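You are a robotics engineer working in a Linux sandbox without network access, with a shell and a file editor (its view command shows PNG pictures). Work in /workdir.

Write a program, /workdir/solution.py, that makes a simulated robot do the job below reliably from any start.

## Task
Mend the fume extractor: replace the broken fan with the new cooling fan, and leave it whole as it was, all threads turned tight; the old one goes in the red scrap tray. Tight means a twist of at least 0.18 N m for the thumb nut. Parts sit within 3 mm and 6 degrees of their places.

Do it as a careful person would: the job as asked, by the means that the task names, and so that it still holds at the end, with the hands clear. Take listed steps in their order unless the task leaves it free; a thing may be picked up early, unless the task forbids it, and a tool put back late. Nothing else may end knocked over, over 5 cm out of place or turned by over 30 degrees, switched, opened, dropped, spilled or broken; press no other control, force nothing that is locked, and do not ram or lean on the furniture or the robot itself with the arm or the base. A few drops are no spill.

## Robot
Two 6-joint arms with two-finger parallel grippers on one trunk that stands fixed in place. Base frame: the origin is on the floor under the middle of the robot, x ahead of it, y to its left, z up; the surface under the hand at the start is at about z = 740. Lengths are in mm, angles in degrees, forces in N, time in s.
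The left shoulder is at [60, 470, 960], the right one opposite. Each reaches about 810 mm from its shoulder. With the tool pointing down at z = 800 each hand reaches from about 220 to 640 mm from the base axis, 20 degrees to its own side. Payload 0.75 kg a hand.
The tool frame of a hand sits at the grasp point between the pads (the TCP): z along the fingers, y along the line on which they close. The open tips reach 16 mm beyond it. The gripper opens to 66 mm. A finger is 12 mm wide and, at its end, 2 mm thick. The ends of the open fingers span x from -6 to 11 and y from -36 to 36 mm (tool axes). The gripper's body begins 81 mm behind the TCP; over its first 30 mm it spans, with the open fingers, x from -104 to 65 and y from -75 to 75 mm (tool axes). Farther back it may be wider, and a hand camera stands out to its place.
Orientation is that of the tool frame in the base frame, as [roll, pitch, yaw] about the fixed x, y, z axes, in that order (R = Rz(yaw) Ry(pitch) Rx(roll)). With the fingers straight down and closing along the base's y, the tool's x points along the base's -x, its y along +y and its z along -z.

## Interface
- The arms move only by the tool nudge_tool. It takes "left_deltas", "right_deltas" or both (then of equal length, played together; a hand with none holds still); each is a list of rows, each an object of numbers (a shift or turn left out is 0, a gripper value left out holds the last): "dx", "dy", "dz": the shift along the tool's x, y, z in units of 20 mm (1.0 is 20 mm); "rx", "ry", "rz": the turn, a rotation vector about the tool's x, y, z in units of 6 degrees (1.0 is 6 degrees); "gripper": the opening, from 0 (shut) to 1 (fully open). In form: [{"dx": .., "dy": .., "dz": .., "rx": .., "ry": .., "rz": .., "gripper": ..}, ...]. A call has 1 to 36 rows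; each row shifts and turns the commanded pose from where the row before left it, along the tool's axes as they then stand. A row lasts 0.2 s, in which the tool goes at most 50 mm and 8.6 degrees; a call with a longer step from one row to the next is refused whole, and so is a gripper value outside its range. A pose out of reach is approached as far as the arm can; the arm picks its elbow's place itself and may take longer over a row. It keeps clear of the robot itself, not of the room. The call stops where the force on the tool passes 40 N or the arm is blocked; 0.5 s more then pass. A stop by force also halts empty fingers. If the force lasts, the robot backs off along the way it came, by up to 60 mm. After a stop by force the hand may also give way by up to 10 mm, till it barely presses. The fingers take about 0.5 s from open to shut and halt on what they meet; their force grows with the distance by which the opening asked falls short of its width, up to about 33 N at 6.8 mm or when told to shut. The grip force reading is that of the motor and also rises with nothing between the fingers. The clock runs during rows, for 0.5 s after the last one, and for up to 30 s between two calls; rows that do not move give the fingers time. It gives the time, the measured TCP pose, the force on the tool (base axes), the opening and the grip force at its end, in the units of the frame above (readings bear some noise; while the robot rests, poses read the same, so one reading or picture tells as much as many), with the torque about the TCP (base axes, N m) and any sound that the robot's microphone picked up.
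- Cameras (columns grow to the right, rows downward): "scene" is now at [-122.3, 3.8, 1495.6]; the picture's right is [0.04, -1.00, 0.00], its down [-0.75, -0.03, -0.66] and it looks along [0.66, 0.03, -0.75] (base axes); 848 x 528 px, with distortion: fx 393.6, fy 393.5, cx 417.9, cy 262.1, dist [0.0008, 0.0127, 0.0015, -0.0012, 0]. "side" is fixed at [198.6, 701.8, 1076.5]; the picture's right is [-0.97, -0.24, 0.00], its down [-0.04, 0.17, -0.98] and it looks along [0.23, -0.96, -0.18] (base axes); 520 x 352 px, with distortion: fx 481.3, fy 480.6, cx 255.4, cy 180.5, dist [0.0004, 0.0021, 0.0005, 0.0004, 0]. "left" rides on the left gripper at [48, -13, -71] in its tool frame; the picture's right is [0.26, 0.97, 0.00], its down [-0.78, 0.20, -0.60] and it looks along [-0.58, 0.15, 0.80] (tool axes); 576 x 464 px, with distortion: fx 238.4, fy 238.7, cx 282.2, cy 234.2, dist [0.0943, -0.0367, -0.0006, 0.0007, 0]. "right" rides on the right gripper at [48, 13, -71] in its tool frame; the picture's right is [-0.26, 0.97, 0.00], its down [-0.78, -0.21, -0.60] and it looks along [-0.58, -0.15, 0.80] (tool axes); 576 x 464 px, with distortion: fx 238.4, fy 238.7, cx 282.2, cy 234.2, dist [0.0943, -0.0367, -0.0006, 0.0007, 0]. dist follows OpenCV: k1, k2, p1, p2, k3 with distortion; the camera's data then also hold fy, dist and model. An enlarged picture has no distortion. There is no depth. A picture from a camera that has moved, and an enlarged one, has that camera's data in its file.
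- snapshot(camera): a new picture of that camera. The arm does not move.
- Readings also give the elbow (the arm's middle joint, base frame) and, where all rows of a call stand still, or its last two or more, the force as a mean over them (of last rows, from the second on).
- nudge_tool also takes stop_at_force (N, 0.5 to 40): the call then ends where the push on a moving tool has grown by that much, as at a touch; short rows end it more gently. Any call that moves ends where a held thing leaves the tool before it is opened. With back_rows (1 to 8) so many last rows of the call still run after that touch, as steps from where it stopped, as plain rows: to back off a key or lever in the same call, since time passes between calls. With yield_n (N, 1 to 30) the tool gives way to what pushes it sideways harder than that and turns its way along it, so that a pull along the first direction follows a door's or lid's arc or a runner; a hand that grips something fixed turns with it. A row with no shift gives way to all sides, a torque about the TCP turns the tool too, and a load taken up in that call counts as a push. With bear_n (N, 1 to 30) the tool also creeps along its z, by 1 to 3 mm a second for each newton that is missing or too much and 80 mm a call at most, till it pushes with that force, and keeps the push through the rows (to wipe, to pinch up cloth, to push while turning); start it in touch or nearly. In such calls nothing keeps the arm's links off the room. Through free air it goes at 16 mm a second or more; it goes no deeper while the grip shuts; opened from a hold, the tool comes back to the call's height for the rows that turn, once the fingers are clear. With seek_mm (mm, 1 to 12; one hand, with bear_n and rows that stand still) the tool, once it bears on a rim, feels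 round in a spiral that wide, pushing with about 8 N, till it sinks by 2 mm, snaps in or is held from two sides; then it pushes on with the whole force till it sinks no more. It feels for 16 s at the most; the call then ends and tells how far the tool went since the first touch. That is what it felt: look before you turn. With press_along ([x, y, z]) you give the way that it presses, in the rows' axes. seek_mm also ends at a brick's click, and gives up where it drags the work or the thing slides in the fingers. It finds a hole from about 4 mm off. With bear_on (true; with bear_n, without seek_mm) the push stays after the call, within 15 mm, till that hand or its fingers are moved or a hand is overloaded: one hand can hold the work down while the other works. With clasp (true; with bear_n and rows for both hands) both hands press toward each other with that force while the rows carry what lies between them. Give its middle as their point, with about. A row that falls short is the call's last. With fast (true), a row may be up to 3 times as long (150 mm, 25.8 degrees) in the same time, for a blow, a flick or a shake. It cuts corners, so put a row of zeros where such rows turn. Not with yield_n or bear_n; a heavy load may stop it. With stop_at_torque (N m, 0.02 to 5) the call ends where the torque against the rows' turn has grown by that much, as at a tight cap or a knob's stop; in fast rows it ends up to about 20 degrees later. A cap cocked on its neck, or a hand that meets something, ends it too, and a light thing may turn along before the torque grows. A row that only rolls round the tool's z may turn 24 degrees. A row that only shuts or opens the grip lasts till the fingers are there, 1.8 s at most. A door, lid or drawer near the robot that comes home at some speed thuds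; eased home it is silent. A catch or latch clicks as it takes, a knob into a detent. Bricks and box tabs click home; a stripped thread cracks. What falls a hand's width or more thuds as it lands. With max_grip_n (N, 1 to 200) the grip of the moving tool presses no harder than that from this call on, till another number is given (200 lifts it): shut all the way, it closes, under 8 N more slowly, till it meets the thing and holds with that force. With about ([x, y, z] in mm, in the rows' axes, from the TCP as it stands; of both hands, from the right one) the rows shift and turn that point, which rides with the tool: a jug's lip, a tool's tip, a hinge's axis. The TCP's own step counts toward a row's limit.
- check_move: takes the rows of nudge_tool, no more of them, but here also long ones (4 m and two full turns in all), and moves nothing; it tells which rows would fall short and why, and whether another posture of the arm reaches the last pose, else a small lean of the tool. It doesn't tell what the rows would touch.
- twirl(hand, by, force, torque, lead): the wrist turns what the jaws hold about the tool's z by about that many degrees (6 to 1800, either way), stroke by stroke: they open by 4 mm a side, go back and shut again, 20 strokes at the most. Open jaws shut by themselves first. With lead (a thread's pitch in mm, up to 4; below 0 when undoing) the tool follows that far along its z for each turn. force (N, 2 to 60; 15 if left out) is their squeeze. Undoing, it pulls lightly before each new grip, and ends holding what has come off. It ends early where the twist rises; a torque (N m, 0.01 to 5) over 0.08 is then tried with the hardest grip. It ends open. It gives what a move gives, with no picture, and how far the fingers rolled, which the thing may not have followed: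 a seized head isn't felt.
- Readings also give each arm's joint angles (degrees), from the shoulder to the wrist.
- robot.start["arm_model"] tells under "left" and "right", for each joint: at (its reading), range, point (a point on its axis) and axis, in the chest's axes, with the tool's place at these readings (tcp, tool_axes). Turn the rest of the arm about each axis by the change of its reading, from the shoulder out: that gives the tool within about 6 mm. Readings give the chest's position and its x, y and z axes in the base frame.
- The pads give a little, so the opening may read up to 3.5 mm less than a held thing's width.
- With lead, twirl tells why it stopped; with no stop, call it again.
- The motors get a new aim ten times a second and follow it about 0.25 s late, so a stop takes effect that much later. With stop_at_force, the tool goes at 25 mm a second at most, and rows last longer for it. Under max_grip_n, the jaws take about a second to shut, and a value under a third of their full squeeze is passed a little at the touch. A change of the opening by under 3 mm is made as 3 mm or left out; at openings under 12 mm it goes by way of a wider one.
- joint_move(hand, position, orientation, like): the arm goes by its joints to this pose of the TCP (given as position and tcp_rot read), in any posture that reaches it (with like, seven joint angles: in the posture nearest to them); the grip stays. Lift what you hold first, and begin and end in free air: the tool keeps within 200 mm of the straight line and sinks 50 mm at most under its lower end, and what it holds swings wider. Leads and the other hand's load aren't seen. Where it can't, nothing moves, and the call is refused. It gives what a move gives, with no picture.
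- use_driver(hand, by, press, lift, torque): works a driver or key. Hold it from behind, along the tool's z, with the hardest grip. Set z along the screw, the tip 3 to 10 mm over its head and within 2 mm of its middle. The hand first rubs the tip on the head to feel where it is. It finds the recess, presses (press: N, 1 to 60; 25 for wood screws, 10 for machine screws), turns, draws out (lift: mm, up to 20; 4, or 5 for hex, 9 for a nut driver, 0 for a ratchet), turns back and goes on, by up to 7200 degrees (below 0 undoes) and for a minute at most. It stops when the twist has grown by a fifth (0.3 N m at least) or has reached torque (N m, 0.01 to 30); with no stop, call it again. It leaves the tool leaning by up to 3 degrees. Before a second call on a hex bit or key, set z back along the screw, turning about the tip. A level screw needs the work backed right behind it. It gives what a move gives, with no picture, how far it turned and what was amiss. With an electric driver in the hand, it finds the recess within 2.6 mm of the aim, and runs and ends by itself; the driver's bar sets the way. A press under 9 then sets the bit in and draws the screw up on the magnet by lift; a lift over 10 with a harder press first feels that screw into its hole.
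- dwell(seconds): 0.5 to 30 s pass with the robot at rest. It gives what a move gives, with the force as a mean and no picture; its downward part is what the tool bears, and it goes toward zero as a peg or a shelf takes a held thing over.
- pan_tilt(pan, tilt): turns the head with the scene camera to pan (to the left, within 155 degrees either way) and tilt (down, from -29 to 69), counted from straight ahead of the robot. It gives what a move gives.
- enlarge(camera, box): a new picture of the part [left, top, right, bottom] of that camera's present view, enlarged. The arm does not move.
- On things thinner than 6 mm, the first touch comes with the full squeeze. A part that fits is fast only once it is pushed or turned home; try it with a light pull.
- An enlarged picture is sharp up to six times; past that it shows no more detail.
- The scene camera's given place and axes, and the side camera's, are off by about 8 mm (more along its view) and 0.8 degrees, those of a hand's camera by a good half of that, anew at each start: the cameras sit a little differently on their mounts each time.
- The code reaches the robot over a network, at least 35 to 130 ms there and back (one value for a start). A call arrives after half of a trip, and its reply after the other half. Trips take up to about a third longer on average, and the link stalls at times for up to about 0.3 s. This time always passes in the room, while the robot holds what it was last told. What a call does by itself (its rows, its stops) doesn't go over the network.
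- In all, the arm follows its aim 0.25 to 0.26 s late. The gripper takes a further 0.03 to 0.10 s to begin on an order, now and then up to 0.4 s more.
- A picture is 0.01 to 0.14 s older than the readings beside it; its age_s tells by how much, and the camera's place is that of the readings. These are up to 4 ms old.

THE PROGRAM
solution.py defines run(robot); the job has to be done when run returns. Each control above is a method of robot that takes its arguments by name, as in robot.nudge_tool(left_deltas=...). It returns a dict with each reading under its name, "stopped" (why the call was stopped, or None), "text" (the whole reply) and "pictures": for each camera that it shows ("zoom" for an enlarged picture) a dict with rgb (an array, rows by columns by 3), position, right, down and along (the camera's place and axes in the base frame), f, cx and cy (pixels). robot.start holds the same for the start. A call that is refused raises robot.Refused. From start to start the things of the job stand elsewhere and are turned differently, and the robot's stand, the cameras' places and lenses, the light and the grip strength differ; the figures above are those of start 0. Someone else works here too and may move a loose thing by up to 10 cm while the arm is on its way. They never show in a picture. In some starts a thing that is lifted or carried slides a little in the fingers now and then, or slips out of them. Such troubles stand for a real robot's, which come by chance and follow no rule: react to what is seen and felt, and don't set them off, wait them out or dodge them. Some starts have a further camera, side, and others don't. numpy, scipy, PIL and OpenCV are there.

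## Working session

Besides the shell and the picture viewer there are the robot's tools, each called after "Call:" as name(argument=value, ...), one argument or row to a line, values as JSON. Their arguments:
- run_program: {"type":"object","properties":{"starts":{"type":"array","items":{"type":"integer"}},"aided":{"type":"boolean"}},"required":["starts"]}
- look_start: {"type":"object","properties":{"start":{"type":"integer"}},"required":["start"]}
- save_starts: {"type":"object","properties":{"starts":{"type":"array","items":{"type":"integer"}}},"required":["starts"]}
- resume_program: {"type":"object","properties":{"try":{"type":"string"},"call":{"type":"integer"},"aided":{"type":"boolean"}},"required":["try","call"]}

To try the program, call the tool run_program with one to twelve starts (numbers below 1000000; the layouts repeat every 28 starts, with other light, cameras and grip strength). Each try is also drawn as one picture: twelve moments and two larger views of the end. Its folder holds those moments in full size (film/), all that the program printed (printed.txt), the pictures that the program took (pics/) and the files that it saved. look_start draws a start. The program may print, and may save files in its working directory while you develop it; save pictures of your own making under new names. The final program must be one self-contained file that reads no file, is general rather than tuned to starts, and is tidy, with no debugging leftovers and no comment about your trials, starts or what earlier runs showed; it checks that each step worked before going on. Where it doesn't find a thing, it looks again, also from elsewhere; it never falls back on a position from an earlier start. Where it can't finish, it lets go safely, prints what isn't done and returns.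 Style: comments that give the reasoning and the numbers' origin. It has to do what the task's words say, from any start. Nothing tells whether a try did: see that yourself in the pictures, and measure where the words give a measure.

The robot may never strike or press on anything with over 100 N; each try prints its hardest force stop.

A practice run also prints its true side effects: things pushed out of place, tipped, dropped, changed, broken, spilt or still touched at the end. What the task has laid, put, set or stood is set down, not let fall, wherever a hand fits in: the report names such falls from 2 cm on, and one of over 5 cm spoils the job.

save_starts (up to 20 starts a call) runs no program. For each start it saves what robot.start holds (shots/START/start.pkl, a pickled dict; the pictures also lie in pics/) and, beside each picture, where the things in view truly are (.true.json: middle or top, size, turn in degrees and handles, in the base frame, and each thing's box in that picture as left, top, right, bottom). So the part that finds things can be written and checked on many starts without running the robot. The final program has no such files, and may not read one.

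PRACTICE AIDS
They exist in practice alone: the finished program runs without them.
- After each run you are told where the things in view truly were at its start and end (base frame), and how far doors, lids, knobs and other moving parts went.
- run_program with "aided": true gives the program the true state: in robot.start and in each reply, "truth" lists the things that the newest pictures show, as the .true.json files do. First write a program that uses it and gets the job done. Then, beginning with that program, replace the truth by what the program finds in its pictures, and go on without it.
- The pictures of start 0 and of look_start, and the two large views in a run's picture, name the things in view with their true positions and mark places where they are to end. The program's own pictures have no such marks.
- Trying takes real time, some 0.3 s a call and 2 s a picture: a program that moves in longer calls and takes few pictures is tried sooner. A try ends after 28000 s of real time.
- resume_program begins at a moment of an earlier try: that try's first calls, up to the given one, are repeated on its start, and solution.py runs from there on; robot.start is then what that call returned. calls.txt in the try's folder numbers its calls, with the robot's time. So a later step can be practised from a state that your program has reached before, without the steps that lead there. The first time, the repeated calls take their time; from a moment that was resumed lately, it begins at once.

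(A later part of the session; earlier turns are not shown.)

Call:
run_program(
  starts=[20],
  aided=true,
)

```text
start 20: the program ran to its end; ended at 182 s after 98 calls; force stops 0; side effects: none; picture: runs/010_start20/film.png
truly, at the start (base frame, mm): fume extractor base middle [405.0, 4.0, 797.0], turned -105.0 degrees; cooling fan middle [332.0, -156.0, 758.0], turned 112.0 degrees; fan shroud middle [405.0, 4.0, 800.0], turned -105.0 degrees; carbon filter middle [405.0, 4.0, 818.0], turned -105.0 degrees; intake grille middle [405.0, 4.0, 830.0], turned -105.0 degrees; thumb nut middle [421.0, 67.0, 842.0], turned -105.0 degrees; thumb nut middle [389.0, -59.0, 842.0], turned -105.0 degrees; red scrap tray top [393.0, -320.0, 752.0], turned 175.0 degrees; grey parts board middle [439.0, -53.0, 744.0], turned -88.0 degrees; red scrap tray middle [393.0, -320.0, 763.0], turned 175.0 degrees; fume extractor leaflet middle [715.0, -40.0, 873.0], turned -90.0 degrees
truly, at the end (base frame, mm): fume extractor base middle [406.0, 5.0, 797.0], turned -104.0 degrees; cooling fan middle [332.0, -156.0, 758.0], turned 112.0 degrees; fan shroud middle [406.0, 5.0, 800.0], turned -104.0 degrees; carbon filter middle [406.0, 5.0, 818.0], turned -104.0 degrees; intake grille middle [406.0, 5.0, 830.0], turned -104.0 degrees; thumb nut middle [422.0, 69.0, 848.0], turned -20.0 degrees; thumb nut middle [389.0, -58.0, 842.0], turned -104.0 degrees; red scrap tray top [393.0, -320.0, 752.0], turned 175.0 degrees; grey parts board middle [439.0, -53.0, 744.0], turned -88.0 degrees; red scrap tray middle [393.0, -320.0, 763.0], turned 175.0 degrees; fume extractor leaflet middle [715.0, -40.0, 873.0], turned -90.0 degrees; orange cloth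 middle [654.0, 427.0, 766.0], its own corners [[540.0, 469.0, 741.0], [680.0, 443.0, 741.0], [796.0, 349.0, 741.0], [598.0, 468.0, 800.0]], 19% lying open
06 -0.06  0.06] err [ 0.18  0.21  0.02 -0.13 -1.4   2.91] [-3.27 -0.75  2.92]
11 nut [-0.02  0.09  6.65  0.22  0.14  0.  ] 0.8484848484848485 hand [ 1.13 -0.15 -0.91  0.08  0.09 -0.4 ] [('thumb nut', [421.0, 68.0, 848.0], -131.0, 0), ('thumb nut', [389.0, -58.0, 842.0], -104.0, 0)]
shut 147.6 [424.6, 71.0, 863.4] [-179.7, 0.9, -20.7] F [3.44, -4.0, 0.44] T [-0.03, 0.08, -0.02] gap 23.2 15.2 None []
turn 150.8 [423.2, 70.6, 863.8] [179.3, 0.9, -81.3] F [1.0, -1.0, 0.7] T [0.05, 0.0, 0.01] gap 23.2 15.3 None []
  look left 0.93 [-0.05 -0.28  0.08 -0.01  0.03 -0.05] err [ 0.16  0.23  0.02 -0.13 -1.44  2.93] [-3.29 -0.82  2.93]
12 nut [-0.2   0.1   6.53  0.26 -0.1  -0.  ] 0.8484848484848485 hand [-0.18  0.67 -0.66  0.06 -0.09 -0.34] [('thumb nut', [422.0, 69.0, 848.0], 169.0, 0), ('thumb nut', [389.0, -58.0, 842.0], -104.0, 0)]
shut 156.6 [423.7, 71.7, 863.8] [-179.6, 1.2, -20.8] F [-0.66, 1.01, -0.05] T [-0.17, -0.02, 0.0] gap 24.8 15.2 None []
turn 159.8 [423.3, 71.2, 863.9] [179.2, 1.0, -81.1] F [-0.3, 0.5, -0.4] T [-0.02, -0.06, -0.04] gap 24.8 14.9 None []
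  look left 0.93 [ 0.08 -0.06 -0.2   0.03 -0.03 -0.16] err [ 0.14  0.22  0.01 -0.11 -1.39  3.05] [-3.31 -0.89  2.95]
13 nut [-0.09  0.38  6.86 -0.06 -0.   -0.  ] 0.8484848484848485 hand [ 1.45  0.51 -1.1  -0.06  0.28 -0.78] [('thumb nut', [422.0, 68.0, 848.0], 109.0, 0), ('thumb nut', [389.0, -58.0, 842.0], -104.0, 0)]
shut 165.7 [424.6, 71.2, 863.8] [-179.4, 0.8, -20.8] F [1.9, -1.79, 0.29] T [0.08, 0.17, 0.01] gap 24.4 14.7 None []
turn 168.8 [423.4, 70.7, 864.0] [179.3, 0.8, -81.4] F [-0.4, 0.9, 0.0] T [0.02, 0.06, 0.03] gap 23.6 12.0 None []
  look left 0.92 [-0.3  -0.25  0.19 -0.09 -0.02 -0.18] err [ 0.16  0.22  0.01 -0.12 -1.44  3.22] [-3.45 -0.99  2.88]
14 nut [-0.3   0.03  6.4   0.35  0.03 -0.  ] 0.9090909090909091 hand [ 1.23  0.33 -0.29 -0.06  0.22 -0.52] [('thumb nut', [422.0, 69.0, 848.0], 37.0, 0), ('thumb nut', [389.0, -58.0, 842.0], -104.0, 0)]
shut 174.5 [424.2, 71.4, 863.6] [-179.5, 0.8, -21.0] F [0.69, -0.88, -0.45] T [-0.07, 0.04, 0.02] gap 24.4 15.7 None []
turn 177.6 [423.2, 70.2, 864.1] [179.3, 0.7, -81.5] F [2.9, -3.4, -0.3] T [0.1, 0.11, 0.0] gap 24.0 14.8 None []
  look left 0.93 [ 0.1  -0.07 -0.12  0.06  0.05 -0.15] err [ 0.13  0.22  0.01 -0.07 -1.4   3.3 ] [-3.43 -0.96  2.85]
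15 nut [-0.25  0.19  6.66  0.14 -0.08 -0.  ] 0.8939393939393939 hand [ 1.1   0.62 -1.04  0.01  0.28 -0.45] [('thumb nut', [422.0, 69.0, 848.0], -20.0, 0), ('thumb nut', [389.0, -58.0, 842.0], -104.0, 0)]
```

```bash
cd /workdir; d=$(ls -d runs/* | tail -1); grep -v "look left" $d/printed.txt | cut -c1-230 | head -50; tail -3 $d/calls.txt
```

```text
fingers left 1.0 [ 2.39  3.09  1.11  0.22  0.38 -0.44]
[  47.8   43.3   55.3    0.2   82.5 -152.8]
   place [-0.48  0.51  1.31 -0.01 -0.35 -0.08] [-0.   -0.3   0.31 -0.19 -0.31 -0.05]
   place [-0.59 -0.49  3.62  0.29 -0.35 -0.08] [-0.02 -0.61  0.24 -0.05 -0.29 -0.14]
   place [ 0.05  0.78  3.09 -0.11 -0.16  0.12] [-0.02 -0.84  0.27 -0.25 -0.04  0.04]
   place [ 0.7  -0.34 -3.33  0.03  0.22  0.09] [ 0.   -0.48  0.45 -0.06 -0.37  0.07]
   place [ 0.53 -0.28 -1.33 -0.07  0.22  0.09] [ 0.03 -0.36  0.28 -0.05 -0.15  0.16]
   place [ 0.25  0.24 -1.53 -0.08  0.22 -0.31] [-0.   -0.21  0.24 -0.02 -0.09 -0.21]
   place [-0.37 -0.5   2.91  0.16 -0.37  0.1 ] [ 0.05 -0.65  0.39 -0.08 -0.27  0.04]
[-0.57 -0.24  3.01  0.16 -0.36  0.14]
shut 38.2 [422.2, 70.6, 853.4] [-179.5, 1.5, -20.7] F [-1.68, 1.59, -0.55] T [0.16, -0.05, -0.01] gap 24.8 31.8 None []
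turn 41.4 [421.5, 72.2, 854.1] [178.6, 1.6, -81.2] F [-1.3, 1.5, -0.3] T [0.09, 0.12, -0.05] gap 24.8 31.8 None []
0 nut [-0.03 -1.17  1.08  0.22 -0.52  0.  ] 0.8787878787878788 hand [ 1.43  0.17  0.23  0.23  1.03 -0.18] [('thumb nut', [420.0, 68.0, 842.0], -164.0, 0), ('thumb nut', [389.0, -58.0, 842.0], -104.0, 0)]
shut 47.2 [423.7, 70.9, 860.2] [-179.9, 1.9, -20.3] F [-2.91, 3.55, 0.24] T [-0.04, 0.07, 0.03] gap 24.0 15.7 None []
turn 50.4 [424.4, 68.5, 860.4] [178.7, 0.6, -81.0] F [0.5, -0.7, -0.3] T [-0.09, -0.16, -0.04] gap 23.6 13.9 None []
1 nut [-0.06 -0.02  1.63 -0.17  0.18  0.  ] 0.8939393939393939 hand [ 0.19  1.9  -2.76 -0.51 -0.38 -0.93] [('thumb nut', [423.0, 68.0, 843.0], 123.0, 0), ('thumb nut', [389.0, -58.0, 842.0], -105.0, 0)]
shut 56.4 [425.5, 70.6, 858.3] [-179.7, 1.3, -21.0] F [0.67, -0.52, 0.01] T [-0.05, -0.04, -0.02] gap 24.8 15.2 None []
turn 59.6 [424.4, 69.7, 858.9] [179.1, 0.8, -81.8] F [0.6, -1.0, 0.2] T [0.03, 0.02, -0.02] gap 24.8 15.1 None []
2 nut [-0.05 -0.    2.59  0.03  0.22  0.  ] 0.8939393939393939 hand [ 0.52  1.27 -0.68 -0.16 -0.06 -0.07] [('thumb nut', [423.0, 68.0, 844.0], 63.0, 0), ('thumb nut', [389.0, -58.0, 842.0], -105.0, 0)]
shut 65.6 [425.0, 71.0, 858.5] [-179.6, 1.2, -20.9] F [-0.72, 0.49, -0.01] T [-0.16, -0.07, 0.01] gap 24.4 15.6 None []
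turn 68.8 [424.6, 69.9, 858.9] [179.2, 0.9, -81.4] F [6.2, -6.0, 1.1] T [0.12, 0.15, 0.0] gap 23.2 16.0 None []
3 nut [-0.15  0.33  3.75 -0.24 -0.13  0.  ] 0.9393939393939394 hand [ 0.52  0.56  1.17 -0.1  -0.05 -0.6 ] [('thumb nut', [423.0, 68.0, 845.0], -9.0, 0), ('thumb nut', [389.0, -58.0, 842.0], -105.0, 0)]
shut 74.5 [423.2, 71.4, 858.1] [-179.4, 1.5, -21.3] F [0.37, -0.32, -0.53] T [0.11, 0.14, 0.02] gap 24.8 15.5 None []
turn 77.6 [424.1, 72.2, 859.0] [179.1, 1.3, -81.7] F [2.2, -2.0, 1.1] T [0.05, 0.12, -0.06] gap 24.8 14.9 None []
4 nut [-0.1   0.33  4.55  0.11 -0.13 -0.  ] 0.8787878787878788 hand [ 0.73 -0.23  1.03 -0.04 -0.03 -0.3 ] [('thumb nut', [423.0, 68.0, 846.0], -69.0, 0), ('thumb nut', [389.0, -58.0, 842.0], -105.0, 0)]
shut 83.3 [423.6, 71.5, 859.4] [-179.5, 1.4, -21.1] F [0.83, -0.89, -0.1] T [0.13, 0.17, 0.06] gap 24.8 15.7 None []
turn 86.4 [423.6, 71.5, 860.1] [179.0, 1.1, -81.9] F [1.6, -2.1, 1.1] T [0.13, -0.1, -0.05] gap 24.8 15.5 None []
5 nut [ 0.   -0.05  4.94  0.28  0.2   0.  ] 0.8787878787878788 hand [ 0.73  0.42  0.53 -0.06 -0.11 -0.02] [('thumb nut', [422.0, 68.0, 847.0], -131.0, 0), ('thumb nut', [389.0, -58.0, 842.0], -105.0, 0)]
shut 92.1 [423.5, 71.2, 859.7] [-179.5, 1.4, -21.2] F [3.3, -3.61, 0.26] T [0.14, 0.07, -0.01] gap 23.2 14.9 None []
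turn 95.2 [423.6, 71.5, 860.2] [179.0, 1.0, -81.7] F [1.6, -1.7, 1.8] T [-0.11, -0.23, -0.01] gap 23.2 16.1 None []
6 nut [-0.05  0.19  6.01  0.5   0.12  0.  ] 0.8333333333333334 hand [ 0.07 -0.5   0.69  0.13 -0.3  -0.51] [('thumb nut', [422.0, 68.0, 847.0], 168.0, 0), ('thumb nut', [389.0, -58.0, 842.0], -105.0, 0)]
shut 101.3 [423.6, 71.3, 860.7] [-179.6, 1.3, -21.0] F [0.65, -0.68, -0.38] T [0.12, 0.06, 0.01] gap 24.8 15.5 None []
turn 104.7 [423.2, 71.4, 861.2] [179.1, 1.1, -81.2] F [-0.2, 0.2, -1.1] T [0.12, -0.01, 0.01] gap 24.8 15.8 None []
7 nut [-0.16 -0.14  6.3   0.38  0.1   0.  ] 0.8939393939393939 hand [ 0.12  0.69  0.87 -0.1  -0.2  -0.27] [('thumb nut', [422.0, 69.0, 848.0], 108.0, 0), ('thumb nut', [389.0, -58.0, 842.0], -104.0, 0)]
shut 110.5 [422.9, 71.6, 860.8] [-179.5, 1.3, -20.9] F [1.71, -1.84, -0.15] T [0.0, -0.06, 0.04] gap 24.8 16.0 None []
turn 113.9 [423.3, 71.8, 861.6] [179.1, 1.1, -81.3] F [2.1, -2.6, 0.2] T [0.14, 0.09, 0.01] gap 24.8 15.1 None []
8 nut [ 0.16 -0.23  6.12  0.43  0.15  0.  ] 0.803030303030303 hand [ 0.05  0.61  0.65 -0.09 -0.24 -0.02] [('thumb nut', [422.0, 68.0, 848.0], 49.0, 0), ('thumb nut', [389.0, -58.0, 842.0], -104.0, 0)]
shut 119.7 [424.0, 71.2, 861.9] [-179.6, 1.1, -20.9] F [1.7, -1.95, 0.1] T [0.11, 0.02, -0.01] gap 23.2 15.4 None []
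turn 122.9 [423.2, 70.8, 862.2] [179.2, 0.9, -81.3] F [1.3, -0.3, -0.6] T [0.05, 0.01, -0.02] gap 23.2 15.1 None []
9 nut [-0.19 -0.16  6.16  0.64  0.12 -0.  ] 0.803030303030303 hand [ 0.95  0.8   0.82 -0.06  0.13 -0.44] [('thumb nut', [422.0, 69.0, 848.0], -11.0, 0), ('thumb nut', [389.0, -58.0, 842.0], -104.0, 0)]
shut 128.7 [423.3, 71.5, 861.7] [-179.5, 1.1, -20.7] F [1.15, -1.25, -0.64] T [-0.13, -0.11, -0.03] gap 24.8 15.1 None []
turn 132.1 [423.0, 71.2, 862.6] [179.2, 1.0, -81.1] F [0.0, -0.7, -0.4] T [0.09, 0.07, -0.05] gap 24.8 15.2 None []
10 nut [ 0.11  0.01  6.52  0.13  0.11 -0.  ] 0.8333333333333334 hand [ 0.66  0.18  0.89  0.05  0.12 -0.14] [('thumb nut', [421.0, 68.0, 848.0], -71.0, 0), ('thumb nut', [389.0, -58.0, 842.0], -104.0, 0)]
shut 138.0 [423.3, 71.2, 862.9] [-179.6, 1.1, -20.7] F [-0.69, 1.19, -0.23] T [0.14, 0.04, 0.01] gap 24.8 15.6 None []
turn 141.2 [423.2, 71.5, 863.3] [179.2, 1.0, -81.2] F [-3.4, 3.5, 0.0] T [-0.08, -0.14, 0.02] gap 24.8 15.8 None []
11 nut [-0.02  0.09  6.65  0.22  0.14  0.  ] 0.8484848484848485 hand [ 1.13 -0.15 -0.91  0.08  0.09 -0.4 ] [('thumb nut', [421.0, 68.0, 848.0], -131.0, 0), ('thumb nut', [389.0, -58.0, 842.0], -104.0, 0)]
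shut 147.6 [424.6, 71.0, 863.4] [-179.7, 0.9, -20.7] F [3.44, -4.0, 0.44] T [-0.03, 0.08, -0.02] gap 23.2 15.2 None []
turn 150.8 [423.2, 70.6, 863.8] [179.3, 0.9, -81.3] F [1.0, -1.0, 0.7] T [0.05, 0.0, 0.01] gap 23.2 15.3 None []
12 nut [-0.2   0.1   6.53  0.26 -0.1  -0.  ] 0.8484848484848485 hand [-0.18  0.67 -0.66  0.06 -0.09 -0.34] [('thumb nut', [422.0, 69.0, 848.0], 169.0, 0), ('thumb nut', [389.0, -58.0, 842.0], -104.0, 0)]
shut 156.6 [423.7, 71.7, 863.8] [-179.6, 1.2, -20.8] F [-0.66, 1.01, -0.05] T [-0.17, -0.02, 0.0] gap 24.8 15.2 None []
96 181.3 s snapshot
97 182.1 s nudge_tool
98 182.2 s enlarge
```

```bash
cd /workdir && ls dev runs && cat dev/build.sh && cat dev/p1_geom.py dev/p2_vision.py
```

```text
dev:
base.py
build.sh
calib.py
e1.py
e2.py
e3.py
e4.py
lib.py
mont.py
p1_geom.py
p2_vision.py
p3_kin.py
p4_shapes.py
p5_hand.py
roll.pkl
t1.py
t2.py
t3.py
t4.py
t5.py
t6.py
truth0.py
xu2.py
xutil.py

runs:
003_start0
004_start14
005_start0
006_start0
006_start4
007_start0
007_start4
008_start20
009_start20
010_start20
#!/bin/bash
# usage: build.sh experiment.py  -> solution.py = library parts + experiment
cd /workdir
(echo "import pickle, json"; echo "from scipy.spatial import ConvexHull"; cat dev/p[0-9]_*.py; echo; cat "$@") > solution.py
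python3 -c "import ast;ast.parse(open('/workdir/solution.py').read())"
import cv2
import numpy as np
from scipy.spatial.transform import Rotation

# ----------------------------------------------------------------------------------------------
# Frames. A pose is a 4 x 4 matrix; lengths are in mm, angles in degrees unless a name says "rad".
# ----------------------------------------------------------------------------------------------


def frame(rot=None, pos=(0, 0, 0)):
    T = np.eye(4)
    if rot is not None:
        T[:3, :3] = rot
    T[:3, 3] = pos
    return T


def shift(x=0.0, y=0.0, z=0.0):
    return frame(pos=(x, y, z))


def turn(axes, angles):
    return frame(Rotation.from_euler(axes, angles, degrees=True).as_matrix())


def upright(pos, yaw):
    return shift(*pos) @ turn("z", yaw)


def inv(T):
    return frame(T[:3, :3].T, -T[:3, :3].T @ T[:3, 3])


def apply(T, points):
    return np.asarray(points, float) @ T[:3, :3].T + T[:3, 3]


def twist(T):
    """A small pose as six numbers: its shift, then its rotation vector in radians."""
    return np.r_[T[:3, 3], Rotation.from_matrix(T[:3, :3]).as_rotvec()]


def untwist(v):
    return frame(Rotation.from_rotvec(v[3:]).as_matrix(), v[:3])


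def yaw_of(T):
    return float(np.degrees(np.arctan2(T[1, 0], T[0, 0])))


def tilt_of(T):
    """Angle between the pose's z axis and the vertical, whichever way it points."""
    return float(np.degrees(np.arccos(min(1.0, abs(T[2, 2])))))


def angle_of(T):
    return float(np.degrees(np.linalg.norm(twist(T)[3:])))


def wrap(angle, period=360.0):
    return (angle + period / 2) % period - period / 2


def norm(v):
    return float(np.linalg.norm(v))


def unit(v):
    v = np.asarray(v, float)
    return v / np.maximum(np.linalg.norm(v, axis=-1, keepdims=True), 1e-9)


# ----------------------------------------------------------------------------------------------
# Pictures and the fitting of shapes to their edges
# ----------------------------------------------------------------------------------------------

# Each edge of a shape says how its inner side differs from its outer one, as weights on the
# logarithms of red, green and blue. Such differences don't depend on brightness or colour cast.
DARK = (-1 / 3, -1 / 3, -1 / 3)
LIGHT = (1 / 3, 1 / 3, 1 / 3)
BLUE = (-1.0, 0.0, 1.0)
WARM = (1.0, 0.0, -1.0)
YELLOW = (0.4, 0.6, -1.0)
RED = (1.0, -1.0, 0.0)
UP = np.array([0.0, 0.0, 1.0])


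class View:
    """One picture with its lens and the best guess of its camera's pose."""

    def __init__(self, picture):
        self.rgb = np.asarray(picture["rgb"])
        self.f = np.array([picture["f"], picture.get("fy", picture["f"])], float)
        self.c = np.array([picture["cx"], picture["cy"]], float)
        self.dist = np.array(picture["dist"] if picture.get("dist") is not None else [0] * 5, float)
        axes = np.stack([picture["right"], picture["down"], picture["along"]], 1)
        self.pose = frame(Rotation.from_matrix(axes).as_matrix(), picture["position"])
        self.smooth = cv2.GaussianBlur(self.rgb.astype(np.float32), (0, 0), 0.8)
        self.size = np.array(self.rgb.shape[1::-1], float)
        self.hiders = []  # (shape, pose in the camera's frame) of what may stand in the way

    def lens(self, points):
        """Pixels of points that are given in the camera's frame."""
        z = np.maximum(points[..., 2], 1.0)
        x, y = np.clip(points[..., 0] / z, -2, 2), np.clip(points[..., 1] / z, -2, 2)
        k1, k2, p1, p2, k3 = self.dist
        r2 = np.minimum(x * x + y * y, 2.6)  # the polynomial folds back outside the picture
        s = 1 + r2 * (k1 + r2 * (k2 + r2 * k3))
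        u = x * s + 2 * p1 * x * y + p2 * (r2 + 2 * x * x)
        v = y * s + p1 * (r2 + 2 * y * y) + 2 * p2 * x * y
        return np.stack([u, v], -1) * self.f + self.c

    def project(self, points):
        return self.lens(apply(inv(self.pose), points))

    def rays(self, pixels):
        """Directions in the camera's frame."""
        K = np.array([[self.f[0], 0, self.c[0]], [0, self.f[1], self.c[1]], [0, 0, 1]])
        xy = cv2.undistortPoints(np.asarray(pixels, float).reshape(-1, 1, 2), K, self.dist)[:, 0]
        return np.c_[xy, np.ones(len(xy))]

    def on_level(self, pixels, z):
        rays = self.rays(pixels) @ self.pose[:3, :3].T
        return self.pose[:3, 3] + rays * ((z - self.pose[2, 3]) / np.minimum(rays[:, 2], -1e-3))[:, None]

    def inside(self, pixels, margin=0.0):
        return np.all((pixels >= margin) & (pixels <= self.size - 1 - margin), axis=-1)

    def colours(self, pixels):
        pixels = np.asarray(pixels, np.float32)
        grid = pixels.reshape(-1, pixels.shape[-2], 2)
        out = cv2.remap(self.smooth, grid, None, cv2.INTER_LINEAR, borderMode=cv2.BORDER_REPLICATE)
        return out.reshape(pixels.shape[:-1] + (3,))


def outline(half_x, half_y, radius, step, centre=(0, 0)):
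    """Points and outward normals round a rectangle with rounded corners (or round a circle)."""
    points, normals = [], []
    for k, (sx, sy) in enumerate(((1, 1), (-1, 1), (-1, -1), (1, -1))):
        corner = np.array([sx * (half_x - radius), sy * (half_y - radius)])
        count = max(2, int(round(radius * np.pi / 2 / step)))
        for a in (k + (np.arange(count) + 0.5) / count) * np.pi / 2:
            normals.append([np.cos(a), np.sin(a)])
            points.append(corner + radius * np.array(normals[-1]))
        side = np.array([np.cos((k + 1) * np.pi / 2), np.sin((k + 1) * np.pi / 2)])
        length = 2 * ((half_y if k % 2 else half_x) - radius)
        count = int(round(length / step))
        for s in (np.arange(count) + 0.5) / max(count, 1) * length:
            normals.append(side)
            points.append(corner + radius * side + s * np.array([-side[1], side[0]]))
    return np.array(points) + centre, np.array(normals)


def along_line(start, end, step):
    count = max(1, int(round(norm(np.subtract(end, start)) / step)))
    return np.add(start, np.outer((np.arange(count) + 0.5) / count, np.subtract(end, start)))


class Shape:
    """The edges by which a thing is known in a picture, and the convex blocks that it fills."""

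    def __init__(self):
        # A row: point, direction, a step to the inner side, the normal of the face on that side,
        # the contrast, and how many mm the true edge may lie off the drawn one.
        self.edges = np.zeros((0, 16))
        # The same for round bars, with their radius as a 17th number: their two side lines
        # depend on where they are seen from.
        self.rods = np.zeros((0, 17))
        self.blocks = []

    def add(self, points, along, inward, face, contrast, slack):
        columns = [np.broadcast_to(c, (len(points), 3)) for c in (points, along, inward, face, contrast)]
        self.edges = np.vstack([self.edges, np.hstack(columns + [np.full((len(points), 1), slack)])])

    def ring(self, half_x, half_y, radius, z, contrast, side="top", centre=(0, 0), step=4.0, slack=0.1):
        """A level outline. Its inner side is the flat "top", or the wall "above" or "below" it."""
        xy, out = outline(half_x, half_y, radius, step, centre)
        out = np.c_[out, np.zeros(len(out))]
        inward, face = {"top": (-out, UP), "above": (UP, out), "below": (-UP, out)}[side]
        self.add(np.c_[xy, np.full(len(xy), z)], np.cross(UP, out), inward, face, contrast, slack)

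    def circle(self, radius, z, contrast, side="top", centre=(0, 0), step=3.0, slack=0.1):
        self.ring(radius, radius, radius, z, contrast, side, centre, step, slack)

    def line(self, start, end, inward, face, contrast, step=3.0, slack=0.1):
        self.add(along_line(start, end, step), unit(np.subtract(end, start)), unit(inward), unit(face), contrast, slack)

    def rod(self, start, end, radius, contrast, step=3.0, slack=0.1):
        points = along_line(start, end, step)
        rest = np.r_[unit(np.subtract(end, start)), np.zeros(6), contrast, slack, radius]
        self.rods = np.vstack([self.rods, np.c_[points, np.tile(rest, (len(points), 1))]])

    def block(self, half_x, half_y, radius, z0, z1, centre=(0, 0)):
        a = np.arange(16) * np.pi / 8
        out = np.c_[np.cos(a), np.sin(a)]
        reach = np.abs(out) @ [half_x - radius, half_y - radius] + radius + out @ np.array(centre, float)
        self.blocks.append(np.vstack([np.c_[out, np.zeros(16), reach], [0, 0, 1, z1], [0, 0, -1, -z0]]))

    def hull(self, points):
        planes = ConvexHull(points).equations
        self.blocks.append(planes * [1, 1, 1, -1])

    def joined(self, other, pose=np.eye(4)):
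        """This shape with another one that stands at `pose` in it."""
        both, edges, rods = Shape(), other.edges.copy(), other.rods.copy()
        for rows in (edges, rods):
            rows[:, :12] = (rows[:, :12].reshape(-1, 3) @ pose[:3, :3].T).reshape(-1, 12)
            rows[:, :3] += pose[:3, 3]
        both.edges, both.rods = np.vstack([self.edges, edges]), np.vstack([self.rods, rods])
        both.blocks = self.blocks + [(planes * [1, 1, 1, -1]) @ inv(pose) * [1, 1, 1, -1] for planes in other.blocks]
        return both

    def edges_from(self, eye):
        rows = [self.edges]
        to_eye, along, radius = eye - self.rods[:, :3], self.rods[:, 3:6], self.rods[:, 16:]
        across = to_eye - along * np.sum(to_eye * along, 1, keepdims=True)
        near = np.minimum(radius / np.maximum(np.linalg.norm(across, axis=1, keepdims=True), 1e-6), 0.9)
        for sign in (-1, 1):
            out = near * unit(across) + sign * np.sqrt(1 - near ** 2) * np.cross(along, unit(across))
            rows.append(np.c_[self.rods[:, :3] + radius * out, along, -out, unit(across), self.rods[:, 12:16]])
        rows = np.vstack(rows)
        # a face that is seen at under 7 degrees is too narrow to give a clean edge
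        return rows[np.sum(unit(eye - rows[:, :3]) * rows[:, 9:12], 1) > 0.12]

    def hides(self, eye, points, grown):
        """Which points can't be seen from the eye, with the blocks grown by so many mm."""
        hidden = np.zeros(len(points), bool)
        for planes in self.blocks:
            room = planes[:, 3] + grown - points @ planes[:, :3].T
            rate = (eye - points) @ planes[:, :3].T
            t = room / np.where(np.abs(rate) < 1e-9, 1e-9, rate)
            enter = np.max(np.where(rate < -1e-9, t, 0), 1)
            leave = np.min(np.where(rate < -1e-9, 1, t), 1)
            hidden |= enter < np.minimum(leave, 1)
        return hidden


def visible_edges(view, shape, seen, margin=3.0):
    """The shape's edges that the view shows when the shape stands at `seen` in the camera's frame.

    Gives their points in the camera's frame, their pixels, their normals in the picture (pointing
    to the inner side), contrasts and slacks."""
    eye = inv(seen)[:3, 3]
    rows = shape.edges_from(eye)
    rows = rows[~shape.hides(eye, rows[:, :3], -0.35)]
    points = apply(seen, rows[:, :3])
    pixels = view.lens(points)
    keep = (points[:, 2] > 15) & view.inside(pixels, margin)
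    for other, place in view.hiders:
        keep &= ~other.hides(inv(place)[:3, 3], apply(inv(place), points), 0.0)
    rows, points, pixels = rows[keep], points[keep], pixels[keep]
    along = unit(view.lens(points + 0.1 * rows[:, 3:6] @ seen[:3, :3].T) - pixels)
    inward = view.lens(points + 0.1 * rows[:, 6:9] @ seen[:3, :3].T) - pixels
    normals = np.c_[-along[:, 1], along[:, 0]]
    normals *= np.where(np.sum(normals * inward, 1) < 0, -1, 1)[:, None]
    return points, pixels, normals, rows[:, 12:15], rows[:, 15]


def edge_candidates(view, pixels, normals, contrasts, reach):
    """Up to three edges of the right kind within `reach` pixels along each normal.

    Gives their offsets in pixels and their strengths (0 where there is none)."""
    span = int(np.ceil(reach)) + 4
    steps = np.arange(-span, span + 1.0)
    along = np.c_[-normals[:, 1], normals[:, 0]]
    line = pixels[:, None] + steps[:, None] * normals[:, None]
    colour = sum(view.colours(line + k * along[:, None]) for k in (-1.2, 0, 1.2)) / 3
    tone = np.einsum("nsc,nc->ns", np.log(colour + 12), contrasts)  # 12 keeps the grain in black down
    rise = np.zeros_like(tone)
    rise[:, 2:-2] = tone[:, 4:] - tone[:, :-4]
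    # The place comes from the plain colour gradient, since the logarithm would pull it to the dark side.
    slope = np.zeros_like(tone)
    slope[:, 1:-1] = np.linalg.norm(colour[:, 2:] - colour[:, :-2], axis=2)
    peak = np.zeros(tone.shape, bool)
    peak[:, 1:-1] = (slope[:, 1:-1] >= slope[:, :-2]) & (slope[:, 1:-1] > slope[:, 2:])
    strength = np.where(peak & (rise > 0.09) & (np.abs(steps) <= span - 4) & view.inside(line, 1), rise, 0)
    best = np.clip(np.argsort(-strength, 1)[:, :3], 1, 2 * span - 1)
    before, at, after = (np.take_along_axis(slope, best + k, 1) for k in (-1, 0, 1))
    fraction = np.clip(0.5 * (before - after) / np.minimum(before - 2 * at + after, -1e-6), -0.5, 0.5)
    strength = np.take_along_axis(strength, best, 1)
    return steps[best] + fraction, np.where(strength > 0.3 * strength[:, :1], strength, 0)


class Fit:
    """What a fit found: the pose, the share of visible edges that matched, and its firmness."""

    def __init__(self, pose, share=0.0, count=0, information=np.zeros((6, 6))):
        self.pose, self.share, self.count, self.information = pose, share, count, information


def fit_shape(views, shape, guess, spread, reaches=(6, 3, 1.5, 0.8), prior=None):
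    """Move the shape from `guess` (base frame) till its edges lie on those in the views.

    spread: how far (three mm, three degrees, in the shape's axes) the pose may lie from `prior`.
    reaches: how many mm around each edge is searched, round by round."""
    pose, prior = guess, guess if prior is None else prior
    stiffness = np.diag(1 / np.r_[spread[:3], np.radians(spread[3:])] ** 2)
    for reach in reaches:
        parts = []
        for view in views:
            seen = inv(view.pose) @ pose
            points, pixels, normals, contrasts, slack = visible_edges(view, shape, seen)
            if len(points) < 4:
                continue
            scale = view.f[0] / np.median(points[:, 2])
            window = max(reach * scale, 2.5)
            offsets, strengths = edge_candidates(view, pixels, normals, contrasts, window)
            local = apply(inv(seen), points)
            moves = [np.broadcast_to(e, local.shape) for e in np.eye(3)] + [np.cross(e, local) / 50 for e in np.eye(3)]
            slopes = [np.sum((view.lens(points + 0.05 * m @ seen[:3, :3].T) - pixels) * normals, 1) / 0.05 for m in moves]
            noise = np.hypot(0.35, slack * scale)
            parts.append((np.stack(slopes, 1) * [1, 1, 1, 50, 50, 50], offsets, strengths, noise, np.full(len(noise), window)))
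        if not parts:
            return Fit(pose)
        slopes, offsets, strengths, noise, window = (np.concatenate(c) for c in zip(*parts))
        step, away = np.zeros(6), twist(inv(prior) @ pose)
        for width in (1.0, 0.7, 0.5, 0.35, 0.25):
            # Each sample pulls toward its nearest candidate, the less the farther off that is.
            limit = np.maximum(window * width * 1.3, 3.5 * noise)
            misses = np.where(strengths > 0, offsets - (slopes @ step)[:, None], 1e6)
            miss = np.take_along_axis(misses, np.argmin(np.abs(misses), 1)[:, None], 1)[:, 0]
            weights = np.maximum(1 - (miss / limit) ** 2, 0) ** 2 / np.maximum(noise, limit / 5) ** 2
            weights *= 0.25  # neighbouring samples share their errors
            information = slopes.T @ (weights[:, None] * slopes)
            step += np.linalg.solve(information + stiffness, slopes.T @ (weights * miss) - stiffness @ (away + step))
        pose = pose @ untwist(step)
    matched = np.abs(miss) < 3 * noise
    return Fit(pose, float(matched.mean()), int(matched.sum()), information)


def slide_shape(view, shape, guess, reach):
    """Slide the shape's picture by up to `reach` mm to where most edges fit; gives pose and score."""
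    seen = inv(view.pose) @ guess
    points, pixels, normals, contrasts, _ = visible_edges(view, shape, seen)
    if len(points) < 8:
        return guess, 0.0
    pick = np.linspace(0, len(points) - 1, min(len(points), 160)).astype(int)
    pixels, normals, contrasts = pixels[pick], normals[pick], contrasts[pick]
    middle = points.mean(0)
    scale = view.f[0] / middle[2]
    gap = max(2.0, reach * scale / 14)
    steps = np.arange(-14, 15) * min(gap, reach * scale / 14)
    slides = np.stack(np.meshgrid(steps, steps), -1).reshape(-1, 2)
    at = pixels[:, None] + slides
    rise = np.log((view.colours(at + gap * normals[:, None]) + 12) / (view.colours(at - gap * normals[:, None]) + 12))
    scores = np.clip(np.einsum("nsc,nc->ns", rise, contrasts), -0.3, 0.5).mean(0) / 0.5
    best = np.argmax(scores)
    before, after = unit(view.rays(view.lens(middle) + np.array([[0, 0], slides[best]])))
    return view.pose @ untwist(np.r_[0, 0, 0, np.cross(before, after)]) @ seen, float(scores[best])
```

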